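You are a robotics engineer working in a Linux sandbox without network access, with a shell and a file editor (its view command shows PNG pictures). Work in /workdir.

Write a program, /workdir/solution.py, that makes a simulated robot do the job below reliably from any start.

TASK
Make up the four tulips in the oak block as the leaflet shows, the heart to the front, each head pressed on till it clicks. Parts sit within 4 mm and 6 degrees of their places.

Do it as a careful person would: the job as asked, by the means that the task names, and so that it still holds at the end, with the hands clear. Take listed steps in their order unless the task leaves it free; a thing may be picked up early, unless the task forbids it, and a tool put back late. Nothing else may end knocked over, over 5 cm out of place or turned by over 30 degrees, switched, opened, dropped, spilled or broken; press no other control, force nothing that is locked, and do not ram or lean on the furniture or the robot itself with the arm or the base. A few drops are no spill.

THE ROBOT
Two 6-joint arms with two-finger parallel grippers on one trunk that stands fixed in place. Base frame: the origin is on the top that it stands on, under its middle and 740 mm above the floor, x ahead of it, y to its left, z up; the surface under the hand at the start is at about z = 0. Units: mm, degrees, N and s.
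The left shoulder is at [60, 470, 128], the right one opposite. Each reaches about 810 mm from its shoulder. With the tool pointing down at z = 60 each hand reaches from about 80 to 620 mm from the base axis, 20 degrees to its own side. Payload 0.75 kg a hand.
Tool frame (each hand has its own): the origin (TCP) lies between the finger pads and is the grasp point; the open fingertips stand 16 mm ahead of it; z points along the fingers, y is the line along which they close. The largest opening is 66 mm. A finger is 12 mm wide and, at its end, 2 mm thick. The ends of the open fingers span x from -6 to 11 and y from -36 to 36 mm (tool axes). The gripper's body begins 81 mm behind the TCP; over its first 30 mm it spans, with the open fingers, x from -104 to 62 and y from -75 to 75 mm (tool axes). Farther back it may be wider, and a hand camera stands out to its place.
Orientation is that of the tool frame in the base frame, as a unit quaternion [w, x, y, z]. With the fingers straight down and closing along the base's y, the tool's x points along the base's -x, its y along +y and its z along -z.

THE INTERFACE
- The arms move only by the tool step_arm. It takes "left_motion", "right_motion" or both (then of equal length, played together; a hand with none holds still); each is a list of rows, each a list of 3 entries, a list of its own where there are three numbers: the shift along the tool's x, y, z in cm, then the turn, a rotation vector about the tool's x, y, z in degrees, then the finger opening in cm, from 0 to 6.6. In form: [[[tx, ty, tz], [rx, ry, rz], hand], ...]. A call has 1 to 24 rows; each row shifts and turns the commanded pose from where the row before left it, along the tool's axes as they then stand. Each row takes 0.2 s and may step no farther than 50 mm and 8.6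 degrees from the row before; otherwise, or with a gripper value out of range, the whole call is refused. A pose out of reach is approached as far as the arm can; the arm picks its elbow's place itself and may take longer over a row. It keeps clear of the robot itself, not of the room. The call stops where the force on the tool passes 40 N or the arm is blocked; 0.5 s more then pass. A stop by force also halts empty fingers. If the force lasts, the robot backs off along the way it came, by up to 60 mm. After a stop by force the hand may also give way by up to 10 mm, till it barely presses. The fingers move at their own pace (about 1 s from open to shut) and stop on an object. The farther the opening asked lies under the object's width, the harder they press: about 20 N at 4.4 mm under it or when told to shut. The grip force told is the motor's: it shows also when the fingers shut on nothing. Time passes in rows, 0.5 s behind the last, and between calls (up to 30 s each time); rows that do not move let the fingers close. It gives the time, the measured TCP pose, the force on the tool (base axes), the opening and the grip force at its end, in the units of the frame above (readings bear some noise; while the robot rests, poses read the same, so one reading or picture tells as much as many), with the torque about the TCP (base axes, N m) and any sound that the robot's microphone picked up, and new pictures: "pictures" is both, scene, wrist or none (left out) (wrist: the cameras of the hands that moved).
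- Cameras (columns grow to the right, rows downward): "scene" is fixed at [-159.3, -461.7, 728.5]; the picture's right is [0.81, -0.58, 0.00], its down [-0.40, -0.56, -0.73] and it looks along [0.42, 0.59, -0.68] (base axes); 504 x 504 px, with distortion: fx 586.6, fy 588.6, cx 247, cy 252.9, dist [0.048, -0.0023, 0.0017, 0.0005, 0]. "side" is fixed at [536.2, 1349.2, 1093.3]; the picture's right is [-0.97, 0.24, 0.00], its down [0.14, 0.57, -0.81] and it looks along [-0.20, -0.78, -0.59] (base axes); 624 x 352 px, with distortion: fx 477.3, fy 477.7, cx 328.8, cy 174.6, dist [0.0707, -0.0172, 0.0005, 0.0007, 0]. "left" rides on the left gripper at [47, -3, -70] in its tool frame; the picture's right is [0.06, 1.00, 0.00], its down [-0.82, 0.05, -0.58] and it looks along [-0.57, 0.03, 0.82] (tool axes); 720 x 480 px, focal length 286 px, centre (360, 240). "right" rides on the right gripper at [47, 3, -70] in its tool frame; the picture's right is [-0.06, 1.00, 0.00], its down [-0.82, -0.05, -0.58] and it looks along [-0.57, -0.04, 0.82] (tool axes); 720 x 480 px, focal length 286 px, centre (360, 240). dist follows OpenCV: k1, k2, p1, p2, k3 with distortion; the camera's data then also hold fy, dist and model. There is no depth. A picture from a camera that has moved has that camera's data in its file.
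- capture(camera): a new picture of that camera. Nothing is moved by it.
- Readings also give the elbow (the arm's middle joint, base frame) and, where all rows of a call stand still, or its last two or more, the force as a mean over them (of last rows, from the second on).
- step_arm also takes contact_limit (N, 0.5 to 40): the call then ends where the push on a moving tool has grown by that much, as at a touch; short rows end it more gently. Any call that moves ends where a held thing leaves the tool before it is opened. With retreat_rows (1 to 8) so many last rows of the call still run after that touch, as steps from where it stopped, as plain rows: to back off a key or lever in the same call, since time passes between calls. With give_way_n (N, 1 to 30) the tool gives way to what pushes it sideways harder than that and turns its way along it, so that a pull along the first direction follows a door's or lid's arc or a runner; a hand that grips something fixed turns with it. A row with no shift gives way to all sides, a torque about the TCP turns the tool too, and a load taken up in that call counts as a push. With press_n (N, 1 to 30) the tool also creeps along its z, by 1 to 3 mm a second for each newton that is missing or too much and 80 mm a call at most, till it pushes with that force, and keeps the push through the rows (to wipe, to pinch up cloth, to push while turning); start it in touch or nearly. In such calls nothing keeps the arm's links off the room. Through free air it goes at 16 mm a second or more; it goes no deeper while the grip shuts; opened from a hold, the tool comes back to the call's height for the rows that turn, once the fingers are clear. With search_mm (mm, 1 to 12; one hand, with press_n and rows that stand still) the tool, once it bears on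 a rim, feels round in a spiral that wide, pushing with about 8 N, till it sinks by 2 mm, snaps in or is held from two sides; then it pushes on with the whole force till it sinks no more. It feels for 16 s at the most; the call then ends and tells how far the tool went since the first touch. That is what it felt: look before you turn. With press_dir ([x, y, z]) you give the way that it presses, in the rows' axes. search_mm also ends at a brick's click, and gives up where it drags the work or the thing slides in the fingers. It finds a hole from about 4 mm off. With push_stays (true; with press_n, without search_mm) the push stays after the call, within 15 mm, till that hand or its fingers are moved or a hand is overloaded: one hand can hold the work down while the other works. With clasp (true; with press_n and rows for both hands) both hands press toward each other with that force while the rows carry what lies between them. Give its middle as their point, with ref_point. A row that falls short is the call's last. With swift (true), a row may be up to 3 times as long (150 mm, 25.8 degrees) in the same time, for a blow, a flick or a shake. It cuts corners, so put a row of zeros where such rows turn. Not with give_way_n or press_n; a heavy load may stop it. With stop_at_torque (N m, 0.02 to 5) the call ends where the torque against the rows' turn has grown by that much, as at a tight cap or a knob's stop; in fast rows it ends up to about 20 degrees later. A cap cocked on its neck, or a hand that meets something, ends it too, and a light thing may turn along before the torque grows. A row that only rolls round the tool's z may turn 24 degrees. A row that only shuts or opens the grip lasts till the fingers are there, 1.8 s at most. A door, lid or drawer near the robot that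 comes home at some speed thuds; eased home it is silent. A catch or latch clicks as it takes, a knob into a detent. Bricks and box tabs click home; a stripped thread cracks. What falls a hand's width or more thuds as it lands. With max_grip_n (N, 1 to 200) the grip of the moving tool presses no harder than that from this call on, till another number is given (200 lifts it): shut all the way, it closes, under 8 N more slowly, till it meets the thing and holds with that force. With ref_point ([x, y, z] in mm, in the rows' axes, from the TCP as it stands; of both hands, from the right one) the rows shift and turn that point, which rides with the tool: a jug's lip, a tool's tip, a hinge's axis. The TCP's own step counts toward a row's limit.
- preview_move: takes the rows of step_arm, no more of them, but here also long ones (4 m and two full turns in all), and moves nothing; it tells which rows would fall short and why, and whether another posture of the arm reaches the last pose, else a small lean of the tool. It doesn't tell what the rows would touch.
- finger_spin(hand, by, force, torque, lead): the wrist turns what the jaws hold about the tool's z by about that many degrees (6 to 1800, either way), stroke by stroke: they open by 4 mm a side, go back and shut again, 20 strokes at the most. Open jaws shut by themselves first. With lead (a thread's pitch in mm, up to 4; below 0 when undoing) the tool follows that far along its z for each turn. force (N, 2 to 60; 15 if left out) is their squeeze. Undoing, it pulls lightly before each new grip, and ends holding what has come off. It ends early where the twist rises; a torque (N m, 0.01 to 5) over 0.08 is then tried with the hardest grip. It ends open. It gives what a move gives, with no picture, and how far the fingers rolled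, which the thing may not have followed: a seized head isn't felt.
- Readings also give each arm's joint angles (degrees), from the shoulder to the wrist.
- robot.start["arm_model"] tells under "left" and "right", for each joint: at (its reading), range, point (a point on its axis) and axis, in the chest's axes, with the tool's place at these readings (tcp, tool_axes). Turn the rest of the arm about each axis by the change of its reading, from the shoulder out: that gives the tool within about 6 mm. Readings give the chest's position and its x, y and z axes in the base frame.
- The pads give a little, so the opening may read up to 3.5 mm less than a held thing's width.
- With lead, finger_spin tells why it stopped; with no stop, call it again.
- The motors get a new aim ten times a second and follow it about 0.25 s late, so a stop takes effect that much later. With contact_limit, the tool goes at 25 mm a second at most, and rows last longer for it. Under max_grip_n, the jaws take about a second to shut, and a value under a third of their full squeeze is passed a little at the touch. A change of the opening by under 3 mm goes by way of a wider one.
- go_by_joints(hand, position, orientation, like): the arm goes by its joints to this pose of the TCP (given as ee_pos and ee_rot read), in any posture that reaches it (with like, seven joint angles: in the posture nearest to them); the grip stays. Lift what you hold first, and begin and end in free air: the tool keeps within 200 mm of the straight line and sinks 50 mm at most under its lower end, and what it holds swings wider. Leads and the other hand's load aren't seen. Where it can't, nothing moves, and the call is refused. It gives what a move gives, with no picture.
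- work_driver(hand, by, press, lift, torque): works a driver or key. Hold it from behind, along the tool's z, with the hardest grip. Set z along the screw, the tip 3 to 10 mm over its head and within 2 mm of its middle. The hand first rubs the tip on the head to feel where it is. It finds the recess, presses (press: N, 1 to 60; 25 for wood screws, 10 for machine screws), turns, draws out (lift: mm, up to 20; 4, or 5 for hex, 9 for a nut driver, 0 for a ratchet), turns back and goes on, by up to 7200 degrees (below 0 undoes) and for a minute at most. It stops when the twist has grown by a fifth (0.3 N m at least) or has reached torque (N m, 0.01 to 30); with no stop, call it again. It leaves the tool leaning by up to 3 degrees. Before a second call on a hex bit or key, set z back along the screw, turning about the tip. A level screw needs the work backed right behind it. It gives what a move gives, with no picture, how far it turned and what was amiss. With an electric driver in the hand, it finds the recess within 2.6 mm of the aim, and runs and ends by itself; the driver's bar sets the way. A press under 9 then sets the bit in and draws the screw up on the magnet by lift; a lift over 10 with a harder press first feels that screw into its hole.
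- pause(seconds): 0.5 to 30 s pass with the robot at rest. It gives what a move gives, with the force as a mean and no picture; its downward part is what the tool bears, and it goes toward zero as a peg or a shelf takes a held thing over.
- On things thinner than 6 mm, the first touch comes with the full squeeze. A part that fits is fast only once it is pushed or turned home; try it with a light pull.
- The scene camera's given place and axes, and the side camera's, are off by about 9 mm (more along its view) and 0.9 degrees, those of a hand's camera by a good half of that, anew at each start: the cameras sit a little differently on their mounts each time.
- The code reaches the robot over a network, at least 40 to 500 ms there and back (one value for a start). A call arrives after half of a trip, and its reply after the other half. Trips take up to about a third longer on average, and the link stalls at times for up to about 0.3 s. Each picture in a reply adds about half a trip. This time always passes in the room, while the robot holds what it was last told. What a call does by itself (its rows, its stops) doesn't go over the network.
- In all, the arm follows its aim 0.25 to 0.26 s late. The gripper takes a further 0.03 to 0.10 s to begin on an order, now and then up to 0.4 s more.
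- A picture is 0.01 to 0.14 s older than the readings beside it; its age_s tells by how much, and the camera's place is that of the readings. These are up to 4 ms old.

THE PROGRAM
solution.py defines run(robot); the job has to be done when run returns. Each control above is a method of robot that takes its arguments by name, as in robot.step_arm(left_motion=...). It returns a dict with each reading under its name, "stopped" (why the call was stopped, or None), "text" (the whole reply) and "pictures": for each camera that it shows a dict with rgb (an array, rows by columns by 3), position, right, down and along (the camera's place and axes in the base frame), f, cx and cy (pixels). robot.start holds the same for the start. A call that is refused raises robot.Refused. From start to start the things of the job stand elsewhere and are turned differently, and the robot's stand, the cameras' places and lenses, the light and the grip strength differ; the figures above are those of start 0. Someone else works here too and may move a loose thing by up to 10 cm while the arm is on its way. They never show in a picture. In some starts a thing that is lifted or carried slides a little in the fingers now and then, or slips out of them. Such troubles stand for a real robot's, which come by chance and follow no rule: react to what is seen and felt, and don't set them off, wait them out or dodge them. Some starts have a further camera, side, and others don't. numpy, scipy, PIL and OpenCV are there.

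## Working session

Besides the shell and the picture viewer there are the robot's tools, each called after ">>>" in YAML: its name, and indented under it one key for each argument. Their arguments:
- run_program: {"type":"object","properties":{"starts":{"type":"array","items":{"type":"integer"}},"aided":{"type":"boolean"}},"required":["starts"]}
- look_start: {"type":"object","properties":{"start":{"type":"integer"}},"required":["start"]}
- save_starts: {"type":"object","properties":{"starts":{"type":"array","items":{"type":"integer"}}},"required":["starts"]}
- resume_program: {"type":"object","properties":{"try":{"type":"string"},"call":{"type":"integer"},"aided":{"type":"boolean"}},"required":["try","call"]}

Start 0 reads:
time_s: 0.0
left_ee_pos: [336.6, 111.6, 270.0]
left_ee_rot: [-0.004, 0.001, 1.0, 0.005]
left_force: [-1.0, 0.2, -0.4]
left_wrist_torque: [0.02, -0.04, 0.02]
left_gripper_width: 65.8
left_finger_force: 0.0
left_joint angles: [52.3, 22.1, 0.0, 51.3, 0.1, 107.4, 52.2]
left_elbow: [163.9, 337.6, 386.0]
right_ee_pos: [312.0, -167.3, 229.2]
right_ee_rot: [-0.003, -0.001, 1.0, -0.004]
right_force: [-0.3, 0.4, 0.1]
right_wrist_torque: [-0.01, -0.01, 0.01]
right_gripper_width: 66.2
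right_finger_force: 0.0
right_joint angles: [50.2, 7.1, 0.0, 81.0, 0.0, 92.5, 50.1]
right_elbow: [120.3, -396.2, 419.0]
chest position: [-0.2, 0.1, 127.6]
chest axes: [[1.0, 0.0, 0.0], [0.0, 1.0, 0.0], [0.0, 0.0, 1.0]]
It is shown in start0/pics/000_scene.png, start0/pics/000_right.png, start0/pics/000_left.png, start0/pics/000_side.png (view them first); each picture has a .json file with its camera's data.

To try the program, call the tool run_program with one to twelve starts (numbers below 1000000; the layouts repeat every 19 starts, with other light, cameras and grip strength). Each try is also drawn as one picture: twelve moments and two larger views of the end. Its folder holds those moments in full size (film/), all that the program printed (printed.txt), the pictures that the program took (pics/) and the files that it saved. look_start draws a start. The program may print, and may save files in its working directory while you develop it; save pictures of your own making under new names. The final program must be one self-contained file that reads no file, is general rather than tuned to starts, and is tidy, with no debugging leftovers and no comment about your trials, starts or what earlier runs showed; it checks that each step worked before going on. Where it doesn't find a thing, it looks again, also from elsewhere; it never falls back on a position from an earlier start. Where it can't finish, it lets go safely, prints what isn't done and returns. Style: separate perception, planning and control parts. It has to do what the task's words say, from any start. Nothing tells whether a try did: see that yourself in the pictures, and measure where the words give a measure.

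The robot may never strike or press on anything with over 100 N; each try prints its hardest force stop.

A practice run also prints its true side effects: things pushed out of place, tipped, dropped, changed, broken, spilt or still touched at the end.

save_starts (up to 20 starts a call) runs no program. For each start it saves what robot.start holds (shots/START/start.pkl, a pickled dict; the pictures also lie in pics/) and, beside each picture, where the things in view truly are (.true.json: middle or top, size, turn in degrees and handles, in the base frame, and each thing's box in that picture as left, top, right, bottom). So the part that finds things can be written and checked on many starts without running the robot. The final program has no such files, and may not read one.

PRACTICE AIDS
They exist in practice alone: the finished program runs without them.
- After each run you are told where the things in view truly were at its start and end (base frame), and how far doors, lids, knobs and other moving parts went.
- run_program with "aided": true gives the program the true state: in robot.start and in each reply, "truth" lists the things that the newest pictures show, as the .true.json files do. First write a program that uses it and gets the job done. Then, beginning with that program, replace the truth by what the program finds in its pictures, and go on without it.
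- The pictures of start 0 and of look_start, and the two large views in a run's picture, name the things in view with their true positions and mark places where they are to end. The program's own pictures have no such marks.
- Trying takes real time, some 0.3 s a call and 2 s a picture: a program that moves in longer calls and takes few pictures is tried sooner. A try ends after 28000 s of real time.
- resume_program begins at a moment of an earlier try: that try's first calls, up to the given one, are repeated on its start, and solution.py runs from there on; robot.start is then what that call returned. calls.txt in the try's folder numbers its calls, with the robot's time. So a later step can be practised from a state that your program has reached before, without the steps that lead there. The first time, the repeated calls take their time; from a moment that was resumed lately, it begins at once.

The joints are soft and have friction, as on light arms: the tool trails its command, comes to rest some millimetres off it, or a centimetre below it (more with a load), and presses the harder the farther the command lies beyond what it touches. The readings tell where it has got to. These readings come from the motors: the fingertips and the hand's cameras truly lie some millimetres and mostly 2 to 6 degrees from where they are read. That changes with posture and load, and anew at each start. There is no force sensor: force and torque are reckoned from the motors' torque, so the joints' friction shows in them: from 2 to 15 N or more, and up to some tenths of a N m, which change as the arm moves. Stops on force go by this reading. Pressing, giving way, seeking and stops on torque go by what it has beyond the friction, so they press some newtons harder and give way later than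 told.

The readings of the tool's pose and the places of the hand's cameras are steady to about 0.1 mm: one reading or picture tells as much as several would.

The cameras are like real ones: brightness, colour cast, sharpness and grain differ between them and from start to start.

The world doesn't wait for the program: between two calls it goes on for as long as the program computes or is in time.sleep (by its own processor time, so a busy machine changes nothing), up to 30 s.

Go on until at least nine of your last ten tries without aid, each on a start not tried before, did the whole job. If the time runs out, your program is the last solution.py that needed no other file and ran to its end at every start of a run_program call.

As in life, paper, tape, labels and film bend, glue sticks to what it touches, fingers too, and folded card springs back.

```bash
cd /workdir; ls -laR . | head -50; cat start0/pics/*.json; nproc; free -g; python3 -V
```

```text
.:
total 16
drwxr-xr-x  4 agent agent 4096 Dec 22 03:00 .
drwxr-xr-x 22 root  root  4096 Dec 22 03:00 ..
drwxr-xr-x  2 agent agent 4096 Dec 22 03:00 pics
drwxr-xr-x  3 agent agent 4096 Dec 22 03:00 start0

./pics:
total 8
drwxr-xr-x 2 agent agent 4096 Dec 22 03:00 .
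drwxr-xr-x 4 agent agent 4096 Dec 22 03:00 ..

./start0:
total 12
drwxr-xr-x 3 agent agent 4096 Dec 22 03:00 .
drwxr-xr-x 4 agent agent 4096 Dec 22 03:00 ..
drwxr-xr-x 2 agent agent 4096 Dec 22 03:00 pics

./start0/pics:
total 1604
drwxr-xr-x 2 agent agent   4096 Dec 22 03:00 .
drwxr-xr-x 3 agent agent   4096 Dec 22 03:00 ..
-rw-r--r-- 1 agent agent    194 Jan  1  1970 000_left.json
-rw-r--r-- 1 agent agent 436874 Jan  1  1970 000_left.png
-rw-r--r-- 1 agent agent    197 Jan  1  1970 000_right.json
-rw-r--r-- 1 agent agent 459047 Jan  1  1970 000_right.png
-rw-r--r-- 1 agent agent    272 Jan  1  1970 000_scene.json
-rw-r--r-- 1 agent agent 392594 Jan  1  1970 000_scene.png
-rw-r--r-- 1 agent agent    271 Jan  1  1970 000_side.json
-rw-r--r-- 1 agent agent 322287 Jan  1  1970 000_side.png
{"position": [289.3, 108.7, 340.8], "right": [-0.0589, 0.9982, 0.0091], "down": [0.8207, 0.0433, 0.5697], "along": [0.5683, 0.041, -0.8218], "f": 285.5, "cx": 360.0, "cy": 240.0, "age_s": 0.101}{"position": [264.0, -163.4, 298.7], "right": [0.0583, 0.9982, -0.009], "down": [0.8188, -0.0427, 0.5724], "along": [0.5711, -0.0409, -0.8198], "f": 285.5, "cx": 360.0, "cy": 240.0, "age_s": 0.108}{"position": [-159.3, -461.7, 728.5], "right": [0.8144, -0.5803, 0.0], "down": [-0.3963, -0.5561, -0.7306], "along": [0.424, 0.595, -0.6828], "f": 586.6, "cx": 247.0, "cy": 252.9, "fy": 588.6, "dist": [0.048, -0.0023, 0.0017, 0.0005, 0], "model": "radial", "age_s": 0.095}{"position": [536.2, 1349.2, 1093.3], "right": [-0.97, 0.2429, 0.0], "down": [0.1438, 0.5742, -0.806], "along": [-0.1958, -0.7818, -0.592], "f": 477.3, "cx": 328.8, "cy": 174.6, "fy": 477.7, "dist": [0.0707, -0.0172, 0.0005, 0.0007, 0], "model": "radial", "age_s": 0.113}2
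               total        used        free      shared  buff/cache   available
Mem:               3           0           3           0           0           3
Swap:              0           0           0
Python 3.13.15
```

View /workdir/start0/pics/000_scene.png

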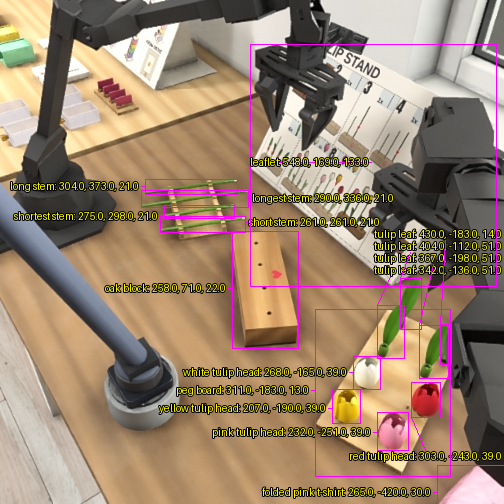

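View /workdir/start0/pics/000_right.png

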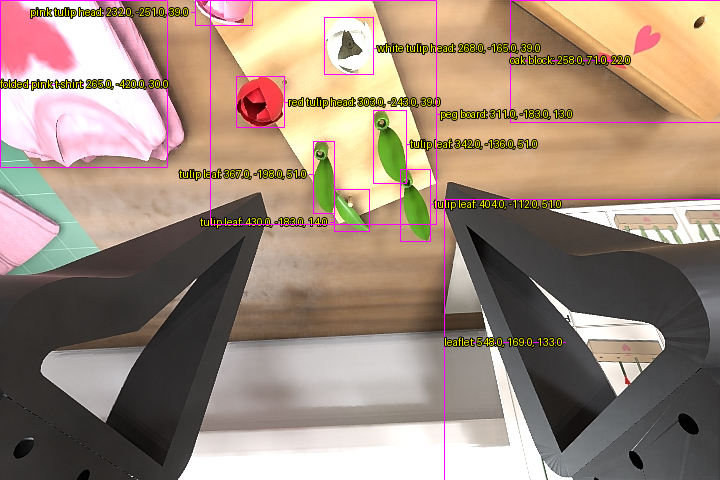

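View /workdir/start0/pics/000_left.png

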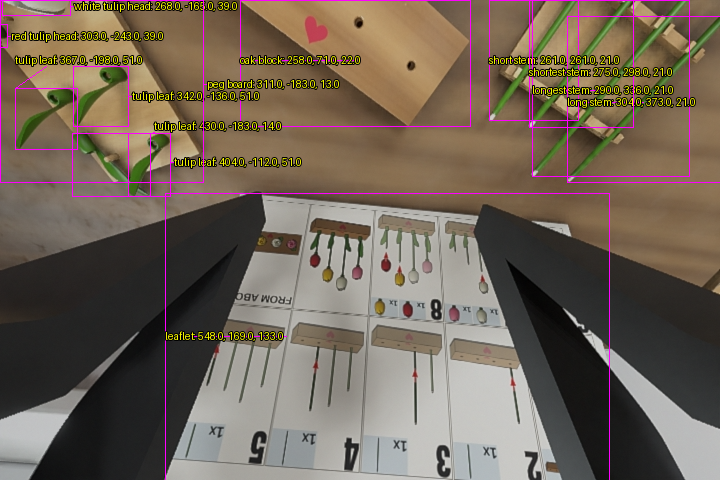

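View /workdir/start0/pics/000_side.png

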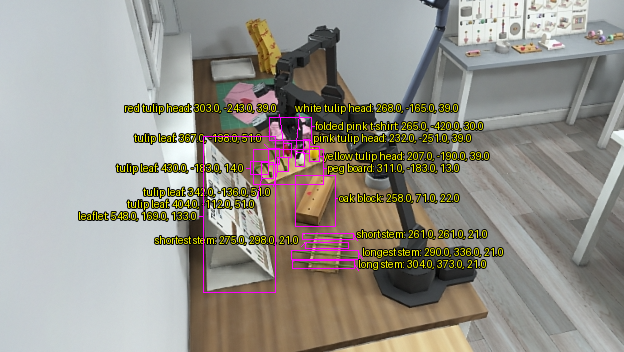

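>>> save_starts:
  starts: [0,1,2,3,4,5,6,7,8,9,10,11,12,13,14,15,16,17,18]

```text
shots/0: start.pkl, pics/000_scene.true.json, pics/000_right.true.json, pics/000_left.true.json, pics/000_side.true.json
shots/1: start.pkl, pics/000_scene.true.json, pics/000_right.true.json, pics/000_left.true.json, pics/000_side.true.json
shots/2: start.pkl, pics/000_scene.true.json, pics/000_right.true.json, pics/000_left.true.json, pics/000_side.true.json
shots/3: start.pkl, pics/000_scene.true.json, pics/000_right.true.json, pics/000_left.true.json, pics/000_side.true.json
shots/4: start.pkl, pics/000_scene.true.json, pics/000_right.true.json, pics/000_left.true.json, pics/000_side.true.json
shots/5: start.pkl, pics/000_scene.true.json, pics/000_right.true.json, pics/000_left.true.json, pics/000_side.true.json
shots/6: start.pkl, pics/000_scene.true.json, pics/000_right.true.json, pics/000_left.true.json, pics/000_side.true.json
shots/7: start.pkl, pics/000_scene.true.json, pics/000_right.true.json, pics/000_left.true.json, pics/000_side.true.json
shots/8: start.pkl, pics/000_scene.true.json, pics/000_right.true.json, pics/000_left.true.json, pics/000_side.true.json
shots/9: start.pkl, pics/000_scene.true.json, pics/000_right.true.json, pics/000_left.true.json, pics/000_side.true.json
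shots/10: start.pkl, pics/000_scene.true.json, pics/000_right.true.json, pics/000_left.true.json, pics/000_side.true.json
shots/11: start.pkl, pics/000_scene.true.json, pics/000_right.true.json, pics/000_left.true.json, pics/000_side.true.json
shots/12: start.pkl, pics/000_scene.true.json, pics/000_right.true.json, pics/000_left.true.json, pics/000_side.true.json
shots/13: start.pkl, pics/000_scene.true.json, pics/000_right.true.json, pics/000_left.true.json, pics/000_side.true.json
shots/14: start.pkl, pics/000_scene.true.json, pics/000_right.true.json, pics/000_left.true.json, pics/000_side.true.json
shots/15: start.pkl, pics/000_scene.true.json, pics/000_right.true.json, pics/000_left.true.json, pics/000_side.true.json
shots/16: start.pkl, pics/000_scene.true.json, pics/000_right.true.json, pics/000_left.true.json, pics/000_side.true.json
shots/17: start.pkl, pics/000_scene.true.json, pics/000_right.true.json, pics/000_left.true.json, pics/000_side.true.json
shots/18: start.pkl, pics/000_scene.true.json, pics/000_right.true.json, pics/000_left.true.json, pics/000_side.true.json
```

```bash
cd /workdir; ls shots/0 shots/0/pics; cat shots/0/pics/000_scene.true.json; python3 -c "
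import pickle
s=pickle.load(open('shots/0/start.pkl','rb'))
for k,v in s.items():
    if k=='pictures':
        for c,p in v.items(): print(c,{a:(b if a!='rgb' else b.shape) for a,b in p.items()})
    else: print(k,v)
"; pip list 2>/dev/null
```

```text
shots/0:
pics
start.pkl

shots/0/pics:
000_left.json
000_left.png
000_left.true.json
000_right.json
000_right.png
000_right.true.json
000_scene.json
000_scene.png
000_scene.true.json
000_side.json
000_side.png
000_side.true.json
{"time_s": 0.0, "things": [{"name": "oak block", "centre": [258.0, 71.0, 22.0], "size": [220.0, 80.0, 44.0], "yaw": 62.0, "tilt": 0, "foot_top_z": [0.0, 44.0], "box": [232, 231, 298, 348]}, {"name": "short stem", "centre": [261.0, 261.0, 21.0], "size": [6.0, 6.0, 161.0], "yaw": -111.0, "tilt": 90, "foot_top_z": [17.0, 25.0], "box": [160, 216, 245, 232]}, {"name": "tulip leaf", "centre": [342.0, -136.0, 51.0], "size": [22.0, 37.0, 82.0], "yaw": -68.0, "tilt": 3, "foot_top_z": [9.0, 93.0], "box": [377, 305, 404, 358]}, {"name": "longest stem", "centre": [290.0, 336.0, 21.0], "size": [6.0, 6.0, 211.0], "yaw": -111.0, "tilt": 90, "foot_top_z": [17.0, 25.0], "box": [141, 190, 248, 207]}, {"name": "tulip leaf", "centre": [367.0, -198.0, 51.0], "size": [22.0, 37.0, 82.0], "yaw": -68.0, "tilt": 3, "foot_top_z": [9.0, 93.0], "box": [419, 325, 448, 378]}, {"name": "long stem", "centre": [304.0, 373.0, 21.0], "size": [6.0, 6.0, 186.0], "yaw": -111.0, "tilt": 90, "foot_top_z": [17.0, 25.0], "box": [145, 179, 237, 194]}, {"name": "tulip leaf", "centre": [404.0, -112.0, 51.0], "size": [22.0, 37.0, 82.0], "yaw": -68.0, "tilt": 3, "foot_top_z": [9.0, 93.0], "box": [400, 278, 421, 329]}, {"name": "shortest stem", "centre": [275.0, 298.0, 21.0], "size": [6.0, 6.0, 136.0], "yaw": -111.0, "tilt": 90, "foot_top_z": [17.0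, 25.0], "box": [164, 205, 234, 218]}, {"name": "tulip leaf", "centre": [430.0, -183.0, 14.0], "size": [22.0, 37.0, 82.0], "yaw": -60.0, "tilt": 78, "foot_top_z": [-15.0, 43.0], "box": [440, 324, 451, 364]}, {"name": "pink tulip head", "centre": [232.0, -251.0, 39.0], "size": [35.0, 35.0, 58.0], "yaw": 112.0, "tilt": 0, "foot_top_z": [10.0, 68.0], "box": [377, 412, 408, 450]}, {"name": "white tulip head", "centre": [268.0, -165.0, 39.0], "size": [35.0, 35.0, 58.0], "yaw": 112.0, "tilt": 0, "foot_top_z": [10.0, 68.0], "box": [353, 356, 380, 389]}, {"name": "yellow tulip head", "centre": [207.0, -190.0, 39.0], "size": [35.0, 35.0, 58.0], "yaw": 112.0, "tilt": 0, "foot_top_z": [10.0, 68.0], "box": [332, 389, 360, 423]}, {"name": "red tulip head", "centre": [303.0, -243.0, 39.0], "size": [35.0, 35.0, 58.0], "yaw": -132.0, "tilt": 0, "foot_top_z": [10.0, 68.0], "box": [411, 382, 440, 417]}, {"name": "peg board", "centre": [311.0, -183.0, 13.0], "size": [124.0, 250.0, 26.0], "yaw": -68.0, "tilt": 0, "foot_top_z": [0.0, 26.0], "box": [315, 309, 450, 476]}, {"name": "leaflet", "centre": [548.0, 169.0, 133.0], "size": [420.0, 193.0, 265.0], "yaw": -90.0, "tilt": 0, "foot_top_z": [0.0, 265.0], "box": [250, 44, 496, 286]}, {"name": "folded pink t-shirt", "centre": [265.0, -420.0, 30.0], "size": [163.0, 178.0, 20.0], "yaw": -89.0, "tilt": 0, "foot_top_z": [20.0, 40.0], "box": [437, 465, 510, 517]}]}stopped None
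text time_s: 0.0
left_ee_pos: [336.6, 111.6, 270.0]
left_ee_rot: [-0.004, 0.001, 1.0, 0.005]
left_force: [-1.0, 0.2, -0.4]
left_wrist_torque: [0.02, -0.04, 0.02]
left_gripper_width: 65.8
left_finger_force: 0.0
left_joint angles: [52.3, 22.1, 0.0, 51.3, 0.1, 107.4, 52.2]
left_elbow: [163.9, 337.6, 386.0]
right_ee_pos: [312.0, -167.3, 229.2]
right_ee_rot: [-0.003, -0.001, 1.0, -0.004]
right_force: [-0.3, 0.4, 0.1]
right_wrist_torque: [-0.01, -0.01, 0.01]
right_gripper_width: 66.2
right_finger_force: 0.0
right_joint angles: [50.2, 7.1, 0.0, 81.0, 0.0, 92.5, 50.1]
right_elbow: [120.3, -396.2, 419.0]
chest position: [-0.2, 0.1, 127.6]
chest axes: [[1.0, 0.0, 0.0], [0.0, 1.0, 0.0], [0.0, 0.0, 1.0]]
time_s 0.0
left_ee_pos [336.6, 111.6, 270.0]
left_ee_rot [-0.004, 0.001, 1.0, 0.005]
left_force [-1.0, 0.2, -0.4]
left_wrist_torque [0.02, -0.04, 0.02]
left_gripper_width 65.8
left_finger_force 0.0
left_joint angles [52.3, 22.1, 0.0, 51.3, 0.1, 107.4, 52.2]
left_elbow [163.9, 337.6, 386.0]
right_ee_pos [312.0, -167.3, 229.2]
right_ee_rot [-0.003, -0.001, 1.0, -0.004]
right_force [-0.3, 0.4, 0.1]
right_wrist_torque [-0.01, -0.01, 0.01]
right_gripper_width 66.2
right_finger_force 0.0
right_joint angles [50.2, 7.1, 0.0, 81.0, 0.0, 92.5, 50.1]
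right_elbow [120.3, -396.2, 419.0]
chest position [-0.2, 0.1, 127.6]
chest axes [[1.0, 0.0, 0.0], [0.0, 1.0, 0.0], [0.0, 0.0, 1.0]]
scene {'position': array([-159.3, -461.7,  728.5]), 'right': array([ 0.8144, -0.5803,  0.    ]), 'down': array([-0.3963, -0.5561, -0.7306]), 'along': array([ 0.424 ,  0.595 , -0.6828]), 'f': 586.6, 'cx': 247.0, 'cy': 252.9, 'fy': 588.6, 'dist': array([ 0.048 , -0.0023,  0.0017,  0.0005,  0.    ]), 'model': 'radial', 'age_s': 0.095, 'rgb': (504, 504, 3)}
right {'position': array([ 264. , -163.4,  298.7]), 'right': array([ 0.0583,  0.9982, -0.009 ]), 'down': array([ 0.8188, -0.0427,  0.5724]), 'along': array([ 0.5711, -0.0409, -0.8198]), 'f': 285.5, 'cx': 360.0, 'cy': 240.0, 'age_s': 0.108, 'rgb': (480, 720, 3)}
left {'position': array([289.3, 108.7, 340.8]), 'right': array([-0.0589,  0.9982,  0.0091]), 'down': array([0.8207, 0.0433, 0.5697]), 'along': array([ 0.5683,  0.041 , -0.8218]), 'f': 285.5, 'cx': 360.0, 'cy': 240.0, 'age_s': 0.101, 'rgb': (480, 720, 3)}
side {'position': array([ 536.2, 1349.2, 1093.3]), 'right': array([-0.97  ,  0.2429,  0.    ]), 'down': array([ 0.1438,  0.5742, -0.806 ]), 'along': array([-0.1958, -0.7818, -0.592 ]), 'f': 477.3, 'cx': 328.8, 'cy': 174.6, 'fy': 477.7, 'dist': array([ 0.0707, -0.0172,  0.0005,  0.0007,  0.    ]), 'model': 'radial', 'age_s': 0.113, 'rgb': (352, 624, 3)}
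arm_model {'left': {'at': [52.33, 22.09, 0.0, 51.26, 0.06, 107.4, 52.23], 'range': [[-175.0, 175.0], [-104.0, 70.0], [0.0, 0.0], [2.0, 178.0], [-175.0, 175.0], [-105.0, 126.0], [-175.0, 175.0]], 'point': [[60.0, 470.0, -48.0], [60.0, 470.0, 0.0], [60.0, 470.0, 0.0], [162.7, 337.0, 255.6], [279.8, 185.3, 312.9], [338.3, 109.5, 341.6], [337.4, 110.5, 236.8]], 'axis': [[0.0, 0.0, -1.0], [0.7916, 0.6111, 0.0], [0.0, 0.0, 0.0], [0.7916, 0.6111, 0.0], [-0.5855, 0.7584, -0.2865], [0.7917, 0.6109, -0.0009], [0.0087, -0.0098, 0.9999]], 'slides': [False, False, False, False, False, False, False], 'tcp': [336.6, 111.5, 141.9], 'tool_axes': [[-1.0, 0.0012, 0.0079], [0.0012, 1.0, 0.0098], [-0.0079, 0.0098, -0.9999]]}, 'right': {'at': [50.24, 7.06, 0.0, 80.95, -0.04, 92.53, 50.14], 'range': [[-175.0, 175.0], [-104.0, 70.0], [0.0, 0.0], [2.0, 178.0], [-175.0, 175.0], [-105.0, 126.0], [-175.0, 175.0]], 'point': [[60.0, -470.0, -48.0], [60.0, -470.0, 0.0], [60.0, -470.0, 0.0], [121.4, -396.2, 290.4], [249.2, -242.6, 297.4], [313.1, -165.7, 300.9], [312.5, -166.6, 196.1]], 'axis': [[0.0, 0.0, 1.0], [-0.7688, 0.6395, 0.0], [0.0, 0.0, 0.0], [-0.7688, 0.6395, 0.0], [0.6391, 0.7683, 0.0347], [-0.7688, 0.6395, -0.0008], [-0.0055, -0.0078, -1.0]], 'slides': [False, False, False, False, False, False, False], 'tcp': [312.1, -167.3, 101.1], 'tool_axes': [[-1.0, -0.001, 0.0047], [-0.0011, 1.0, -0.0078], [-0.0047, -0.0078, -1.0]]}}
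```

```bash
cd /workdir; mkdir -p tmp; cat > tools_m.py <<'E'
import cv2,numpy as np
def montage(ims,cols,out=None,scale=1):
    ims=[cv2.imread(i) if isinstance(i,str) else i for i in ims]
    ims=[i for i in ims if i is not None]
    if scale!=1: ims=[cv2.resize(i,None,fx=scale,fy=scale,interpolation=cv2.INTER_CUBIC if scale>1 else cv2.INTER_AREA) for i in ims]
    h=max(i.shape[0] for i in ims);w=max(i.shape[1] for i in ims)
    rows=(len(ims)+cols-1)//cols
    M=np.zeros((rows*h,cols*w,3),np.uint8)
    for k,i in enumerate(ims):
        M[k//cols*h:k//cols*h+i.shape[0],k%cols*w:k%cols*w+i.shape[1]]=i
    if out: cv2.imwrite(out,M)
    return M
E
python3 -c "
from tools_m import *
import json,glob
montage([f'shots/{i}/pics/000_scene.png' for i in range(0,9)],3,'tmp/a.png')
montage([f'shots/{i}/pics/000_scene.png' for i in range(9,19)],4,'tmp/b.png')
for i in range(19):
    T={}
    print('---',i, json.load(open(f'shots/{i}/pics/000_scene.json'))['position'])
    seen=set()
    for f in glob.glob(f'shots/{i}/pics/*.true.json'):
        for t in json.load(open(f))['things']:
            k=(t['name'],tuple(t.get('centre',[])))
            if k in seen: continue
            seen.add(k)
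            T.setdefault(t['name'],[]).append(t)
    for n in sorted(T):
        if i<4 or n in('oak block','peg board','leaflet','tulip leaf','long stem'):
          for t in T[n]: print(n,t.get('centre'),t.get('size'),t.get('yaw'),t.get('tilt'))
"
```

```text
--- 0 [-159.3, -461.7, 728.5]
folded pink t-shirt [265.0, -420.0, 30.0] [163.0, 178.0, 20.0] -89.0 0
leaflet [548.0, 169.0, 133.0] [420.0, 193.0, 265.0] -90.0 0
long stem [304.0, 373.0, 21.0] [6.0, 6.0, 186.0] -111.0 90
longest stem [290.0, 336.0, 21.0] [6.0, 6.0, 211.0] -111.0 90
oak block [258.0, 71.0, 22.0] [220.0, 80.0, 44.0] 62.0 0
peg board [311.0, -183.0, 13.0] [124.0, 250.0, 26.0] -68.0 0
pink tulip head [232.0, -251.0, 39.0] [35.0, 35.0, 58.0] 112.0 0
red tulip head [303.0, -243.0, 39.0] [35.0, 35.0, 58.0] -132.0 0
short stem [261.0, 261.0, 21.0] [6.0, 6.0, 161.0] -111.0 90
shortest stem [275.0, 298.0, 21.0] [6.0, 6.0, 136.0] -111.0 90
tulip leaf [342.0, -136.0, 51.0] [22.0, 37.0, 82.0] -68.0 3
tulip leaf [367.0, -198.0, 51.0] [22.0, 37.0, 82.0] -68.0 3
tulip leaf [404.0, -112.0, 51.0] [22.0, 37.0, 82.0] -68.0 3
tulip leaf [430.0, -183.0, 14.0] [22.0, 37.0, 82.0] -60.0 78
white tulip head [268.0, -165.0, 39.0] [35.0, 35.0, 58.0] 112.0 0
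yellow tulip head [207.0, -190.0, 39.0] [35.0, 35.0, 58.0] 112.0 0
--- 1 [-525.6, -598.7, 881.5]
folded pink t-shirt [315.0, -470.0, 30.0] [163.0, 178.0, 20.0] -89.0 0
folded pink t-shirt [323.0, -467.0, 10.0] [163.0, 178.0, 20.0] -91.0 0
long stem [293.0, 345.0, 21.0] [6.0, 6.0, 186.0] -62.0 90
longest stem [311.0, 310.0, 21.0] [6.0, 6.0, 211.0] -62.0 90
oak block [325.0, 7.0, 22.0] [220.0, 80.0, 44.0] -174.0 0
peg board [275.0, -197.0, 13.0] [124.0, 250.0, 26.0] -93.0 0
pink tulip head [175.0, -224.0, 39.0] [35.0, 35.0, 58.0] 87.0 0
red tulip head [246.0, -216.0, 39.0] [35.0, 35.0, 58.0] 102.0 0
short stem [349.0, 240.0, 21.0] [6.0, 6.0, 161.0] -62.0 90
shortest stem [330.0, 275.0, 21.0] [6.0, 6.0, 136.0] -62.0 90
tulip leaf [323.0, -168.0, 51.0] [22.0, 37.0, 82.0] -93.0 3
tulip leaf [320.0, -233.0, 51.0] [22.0, 37.0, 82.0] -93.0 3
tulip leaf [389.0, -171.0, 51.0] [22.0, 37.0, 82.0] -93.0 3
tulip leaf [378.0, -249.0, 14.0] [22.0, 37.0, 82.0] -42.0 73
white tulip head [244.0, -162.0, 39.0] [35.0, 35.0, 58.0] 87.0 0
yellow tulip head [178.0, -159.0, 39.0] [35.0, 35.0, 58.0] 87.0 0
--- 2 [675.7, -568.8, 606.1]
leaflet [595.0, 119.0, 133.0] [420.0, 193.0, 265.0] -89.0 0
long stem [294.0, 336.0, 21.0] [6.0, 6.0, 186.0] -109.0 90
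longest stem [281.0, 298.0, 21.0] [6.0, 6.0, 211.0] -109.0 90
oak block [358.0, 13.0, 22.0] [220.0, 80.0, 44.0] -71.0 0
peg board [388.0, -211.0, 13.0] [124.0, 250.0, 26.0] -91.0 0
pink tulip head [288.0, -243.0, 39.0] [35.0, 35.0, 58.0] 89.0 0
red tulip head [354.0, -243.0, 39.0] [35.0, 35.0, 58.0] 89.0 0
short stem [254.0, 223.0, 21.0] [6.0, 6.0, 161.0] -109.0 90
shortest stem [268.0, 260.0, 21.0] [6.0, 6.0, 136.0] -109.0 90
stem rest [272.0, 281.0, 12.0] [150.0, 90.0, 23.0] -109.0 0
tulip leaf [414.0, -188.0, 17.0] [22.0, 37.0, 82.0] -96.0 76
tulip leaf [434.0, -245.0, 51.0] [22.0, 37.0, 82.0] -91.0 3
tulip leaf [500.0, -180.0, 51.0] [22.0, 37.0, 82.0] -91.0 3
tulip leaf [499.0, -246.0, 51.0] [22.0, 37.0, 82.0] -91.0 3
white tulip head [355.0, -177.0, 39.0] [35.0, 35.0, 58.0] 89.0 0
yellow tulip head [289.0, -177.0, 39.0] [35.0, 35.0, 58.0] 89.0 0
--- 3 [-194.6, -399.6, 805.6]
leaflet [618.0, 197.0, 133.0] [420.0, 193.0, 265.0] -89.0 0
long stem [337.0, 355.0, 21.0] [6.0, 6.0, 186.0] -87.0 90
longest stem [339.0, 315.0, 21.0] [6.0, 6.0, 211.0] -87.0 90
oak block [382.0, 86.0, 22.0] [220.0, 80.0, 44.0] 114.0 0
peg board [255.0, -161.0, 13.0] [124.0, 250.0, 26.0] -100.0 0
pink tulip head [152.0, -177.0, 39.0] [35.0, 35.0, 58.0] 80.0 0
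red tulip head [233.0, -175.0, 39.0] [35.0, 35.0, 58.0] 71.0 0
short stem [344.0, 236.0, 21.0] [6.0, 6.0, 161.0] -87.0 90
shortest stem [342.0, 276.0, 21.0] [6.0, 6.0, 136.0] -87.0 90
stem rest [337.0, 296.0, 12.0] [150.0, 90.0, 23.0] -87.0 0
tulip leaf [302.0, -95.0, 6.0] [22.0, 37.0, 82.0] -96.0 81
tulip leaf [295.0, -202.0, 51.0] [22.0, 37.0, 82.0] -100.0 3
tulip leaf [371.0, -148.0, 51.0] [22.0, 37.0, 82.0] -100.0 3
tulip leaf [360.0, -213.0, 51.0] [22.0, 37.0, 82.0] -100.0 3
white tulip head [228.0, -123.0, 39.0] [35.0, 35.0, 58.0] 80.0 0
yellow tulip head [163.0, -112.0, 39.0] [35.0, 35.0, 58.0] 80.0 0
--- 4 [-421.7, 961.2, 1361.0]
leaflet [591.0, 196.0, 133.0] [420.0, 193.0, 265.0] -86.0 0
long stem [341.0, 412.0, 21.0] [6.0, 6.0, 186.0] -127.0 90
oak block [290.0, 61.0, 22.0] [220.0, 80.0, 44.0] -81.0 0
peg board [398.0, -172.0, 13.0] [124.0, 250.0, 26.0] -89.0 0
tulip leaf [445.0, -140.0, 16.0] [22.0, 37.0, 82.0] -42.0 74
tulip leaf [445.0, -205.0, 51.0] [22.0, 37.0, 82.0] -89.0 3
tulip leaf [529.0, -112.0, 6.0] [22.0, 37.0, 82.0] -161.0 81
tulip leaf [511.0, -204.0, 51.0] [22.0, 37.0, 82.0] -89.0 3
--- 5 [606.8, 687.1, 620.9]
leaflet [610.0, 118.0, 133.0] [420.0, 193.0, 265.0] -91.0 0
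long stem [340.0, 378.0, 21.0] [6.0, 6.0, 186.0] -83.0 90
oak block [363.0, 60.0, 22.0] [220.0, 80.0, 44.0] -105.0 0
peg board [360.0, -211.0, 13.0] [124.0, 250.0, 26.0] -108.0 0
tulip leaf [414.0, -195.0, 51.0] [22.0, 37.0, 82.0] -108.0 3
tulip leaf [385.0, -283.0, 12.0] [22.0, 37.0, 82.0] -13.0 67
tulip leaf [476.0, -216.0, 51.0] [22.0, 37.0, 82.0] -108.0 3
tulip leaf [456.0, -279.0, 51.0] [22.0, 37.0, 82.0] -108.0 3
--- 6 [-199.3, -399.6, 822.2]
leaflet [613.0, 68.0, 133.0] [420.0, 193.0, 265.0] -94.0 0
long stem [365.0, 319.0, 21.0] [6.0, 6.0, 186.0] -82.0 90
oak block [311.0, 37.0, 22.0] [220.0, 80.0, 44.0] 25.0 0
peg board [232.0, -211.0, 13.0] [124.0, 250.0, 26.0] -83.0 0
tulip leaf [274.0, -173.0, 51.0] [22.0, 37.0, 82.0] -83.0 3
tulip leaf [282.0, -239.0, 51.0] [22.0, 37.0, 82.0] -83.0 3
tulip leaf [322.0, -171.0, 18.0] [22.0, 37.0, 82.0] -129.0 78
tulip leaf [347.0, -230.0, 51.0] [22.0, 37.0, 82.0] -83.0 3
--- 7 [-307.6, -596.5, 1436.4]
long stem [346.0, 377.0, 21.0] [6.0, 6.0, 186.0] -100.0 90
oak block [332.0, 139.0, 22.0] [220.0, 80.0, 44.0] 1.0 0
peg board [427.0, -65.0, 13.0] [124.0, 250.0, 26.0] -106.0 0
tulip leaf [480.0, -48.0, 51.0] [22.0, 37.0, 82.0] -107.0 3
tulip leaf [462.0, -111.0, 51.0] [22.0, 37.0, 82.0] -107.0 3
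tulip leaf [543.0, -66.0, 51.0] [22.0, 37.0, 82.0] -107.0 3
tulip leaf [525.0, -130.0, 51.0] [22.0, 37.0, 82.0] -107.0 3
--- 8 [-269.0, 435.9, 628.8]
leaflet [591.0, 87.0, 133.0] [420.0, 193.0, 265.0] -86.0 0
long stem [273.0, 203.0, 21.0] [6.0, 6.0, 186.0] -102.0 90
oak block [273.0, -43.0, 22.0] [220.0, 80.0, 44.0] 13.0 0
peg board [354.0, -266.0, 13.0] [124.0, 250.0, 26.0] -110.0 0
tulip leaf [408.0, -252.0, 51.0] [22.0, 37.0, 82.0] -110.0 3
tulip leaf [377.0, -299.0, 20.0] [22.0, 37.0, 82.0] 97.0 85
tulip leaf [463.0, -279.0, 19.0] [22.0, 37.0, 82.0] 15.0 83
tulip leaf [442.0, -311.0, 18.0] [22.0, 37.0, 82.0] 6.0 79
--- 9 [-289.6, -505.1, 1086.1]
long stem [293.0, 362.0, 21.0] [6.0, 6.0, 186.0] -101.0 90
oak block [399.0, 71.0, 22.0] [220.0, 80.0, 44.0] -104.0 0
peg board [313.0, -170.0, 13.0] [124.0, 250.0, 26.0] -75.0 0
tulip leaf [350.0, -127.0, 51.0] [22.0, 37.0, 82.0] -76.0 3
tulip leaf [378.0, -200.0, 14.0] [22.0, 37.0, 82.0] 174.0 81
tulip leaf [414.0, -111.0, 51.0] [22.0, 37.0, 82.0] -76.0 3
tulip leaf [431.0, -175.0, 51.0] [22.0, 37.0, 82.0] -76.0 3
--- 10 [-18.1, 762.0, 1140.9]
leaflet [553.0, 177.0, 133.0] [420.0, 193.0, 265.0] -89.0 0
long stem [331.0, 381.0, 21.0] [6.0, 6.0, 186.0] -89.0 90
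oak block [286.0, 116.0, 22.0] [220.0, 80.0, 44.0] -124.0 0
peg board [291.0, -114.0, 13.0] [124.0, 250.0, 26.0] -75.0 0
tulip leaf [315.0, -64.0, 17.0] [22.0, 37.0, 82.0] 111.0 77
tulip leaf [345.0, -135.0, 51.0] [22.0, 37.0, 82.0] -75.0 3
tulip leaf [403.0, -51.0, 13.0] [22.0, 37.0, 82.0] -146.0 103
tulip leaf [408.0, -118.0, 51.0] [22.0, 37.0, 82.0] -75.0 3
--- 11 [-271.1, 703.0, 1076.2]
leaflet [597.0, 206.0, 133.0] [420.0, 193.0, 265.0] -84.0 0
long stem [249.0, 294.0, 21.0] [6.0, 6.0, 186.0] -73.0 90
oak block [312.0, 71.0, 22.0] [220.0, 80.0, 44.0] -178.0 0
peg board [265.0, -112.0, 13.0] [124.0, 250.0, 26.0] -66.0 0
tulip leaf [294.0, -64.0, 51.0] [22.0, 37.0, 82.0] -67.0 3
tulip leaf [321.0, -125.0, 51.0] [22.0, 37.0, 82.0] -67.0 3
tulip leaf [355.0, -38.0, 51.0] [22.0, 37.0, 82.0] -67.0 3
tulip leaf [381.0, -98.0, 51.0] [22.0, 37.0, 82.0] -67.0 3
--- 12 [-144.3, 562.5, 743.9]
leaflet [561.0, 67.0, 133.0] [420.0, 193.0, 265.0] -87.0 0
long stem [158.0, 295.0, 21.0] [6.0, 6.0, 186.0] -73.0 90
oak block [309.0, 5.0, 22.0] [220.0, 80.0, 44.0] -100.0 0
peg board [267.0, -283.0, 13.0] [124.0, 250.0, 26.0] -71.0 0
tulip leaf [301.0, -238.0, 51.0] [22.0, 37.0, 82.0] -72.0 3
tulip leaf [322.0, -300.0, 51.0] [22.0, 37.0, 82.0] -72.0 3
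tulip leaf [363.0, -217.0, 51.0] [22.0, 37.0, 82.0] -72.0 3
tulip leaf [384.0, -279.0, 51.0] [22.0, 37.0, 82.0] -72.0 3
--- 13 [-309.2, -452.7, 739.7]
leaflet [562.0, 15.0, 133.0] [420.0, 193.0, 265.0] -94.0 0
long stem [356.0, 309.0, 21.0] [6.0, 6.0, 186.0] -99.0 90
oak block [269.0, -37.0, 22.0] [220.0, 80.0, 44.0] -168.0 0
peg board [266.0, -249.0, 13.0] [124.0, 250.0, 26.0] -89.0 0
tulip leaf [297.0, -232.0, 16.0] [22.0, 37.0, 82.0] -68.0 75
tulip leaf [306.0, -293.0, 15.0] [22.0, 37.0, 82.0] -46.0 73
tulip leaf [378.0, -217.0, 51.0] [22.0, 37.0, 82.0] -90.0 3
tulip leaf [379.0, -283.0, 51.0] [22.0, 37.0, 82.0] -90.0 3
--- 14 [-179.8, -465.3, 700.7]
long stem [307.0, 308.0, 21.0] [6.0, 6.0, 186.0] -97.0 90
oak block [295.0, 50.0, 22.0] [220.0, 80.0, 44.0] 138.0 0
peg board [334.0, -181.0, 13.0] [124.0, 250.0, 26.0] -75.0 0
tulip leaf [370.0, -138.0, 51.0] [22.0, 37.0, 82.0] -75.0 3
tulip leaf [388.0, -201.0, 51.0] [22.0, 37.0, 82.0] -75.0 3
tulip leaf [434.0, -120.0, 51.0] [22.0, 37.0, 82.0] -75.0 3
tulip leaf [451.0, -184.0, 51.0] [22.0, 37.0, 82.0] -75.0 3
--- 15 [-97.3, -401.4, 873.2]
leaflet [564.0, 87.0, 133.0] [420.0, 193.0, 265.0] -88.0 0
long stem [259.0, 349.0, 21.0] [6.0, 6.0, 186.0] -67.0 90
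oak block [248.0, 70.0, 22.0] [220.0, 80.0, 44.0] -50.0 0
peg board [219.0, -173.0, 13.0] [124.0, 250.0, 26.0] -72.0 0
tulip leaf [253.0, -129.0, 51.0] [22.0, 37.0, 82.0] -72.0 3
tulip leaf [274.0, -191.0, 51.0] [22.0, 37.0, 82.0] -72.0 3
tulip leaf [316.0, -108.0, 51.0] [22.0, 37.0, 82.0] -72.0 3
tulip leaf [363.0, -155.0, 9.0] [22.0, 37.0, 82.0] -138.0 109
--- 16 [-246.0, -491.4, 708.2]
long stem [251.0, 277.0, 21.0] [6.0, 6.0, 186.0] -53.0 90
oak block [302.0, -81.0, 22.0] [220.0, 80.0, 44.0] -4.0 0
tulip leaf [308.0, -218.0, 17.0] [22.0, 37.0, 82.0] -28.0 76
tulip leaf [307.0, -268.0, 19.0] [22.0, 37.0, 82.0] -99.0 80
tulip leaf [400.0, -235.0, 11.0] [22.0, 37.0, 82.0] 3.0 92
tulip leaf [369.0, -288.0, 51.0] [22.0, 37.0, 82.0] -99.0 3
--- 17 [598.0, -363.3, 792.9]
leaflet [620.0, 144.0, 133.0] [420.0, 193.0, 265.0] -89.0 0
long stem [347.0, 411.0, 21.0] [6.0, 6.0, 186.0] -89.0 90
oak block [293.0, 120.0, 22.0] [220.0, 80.0, 44.0] 52.0 0
peg board [341.0, -131.0, 13.0] [124.0, 250.0, 26.0] -80.0 0
tulip leaf [381.0, -92.0, 51.0] [22.0, 37.0, 82.0] -81.0 3
tulip leaf [420.0, -157.0, 15.0] [22.0, 37.0, 82.0] 173.0 81
tulip leaf [447.0, -81.0, 51.0] [22.0, 37.0, 82.0] -81.0 3
tulip leaf [457.0, -146.0, 51.0] [22.0, 37.0, 82.0] -81.0 3
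--- 18 [-250.6, -417.6, 634.2]
leaflet [571.0, 104.0, 133.0] [420.0, 193.0, 265.0] -89.0 0
long stem [374.0, 412.0, 21.0] [6.0, 6.0, 186.0] -107.0 90
oak block [287.0, 112.0, 22.0] [220.0, 80.0, 44.0] 173.0 0
peg board [255.0, -73.0, 13.0] [124.0, 250.0, 26.0] -100.0 0
tulip leaf [297.0, -37.0, 16.0] [22.0, 37.0, 82.0] 46.0 77
tulip leaf [295.0, -115.0, 51.0] [22.0, 37.0, 82.0] -100.0 3
tulip leaf [371.0, -61.0, 51.0] [22.0, 37.0, 82.0] -100.0 3
tulip leaf [364.0, -117.0, 14.0] [22.0, 37.0, 82.0] 65.0 70
```

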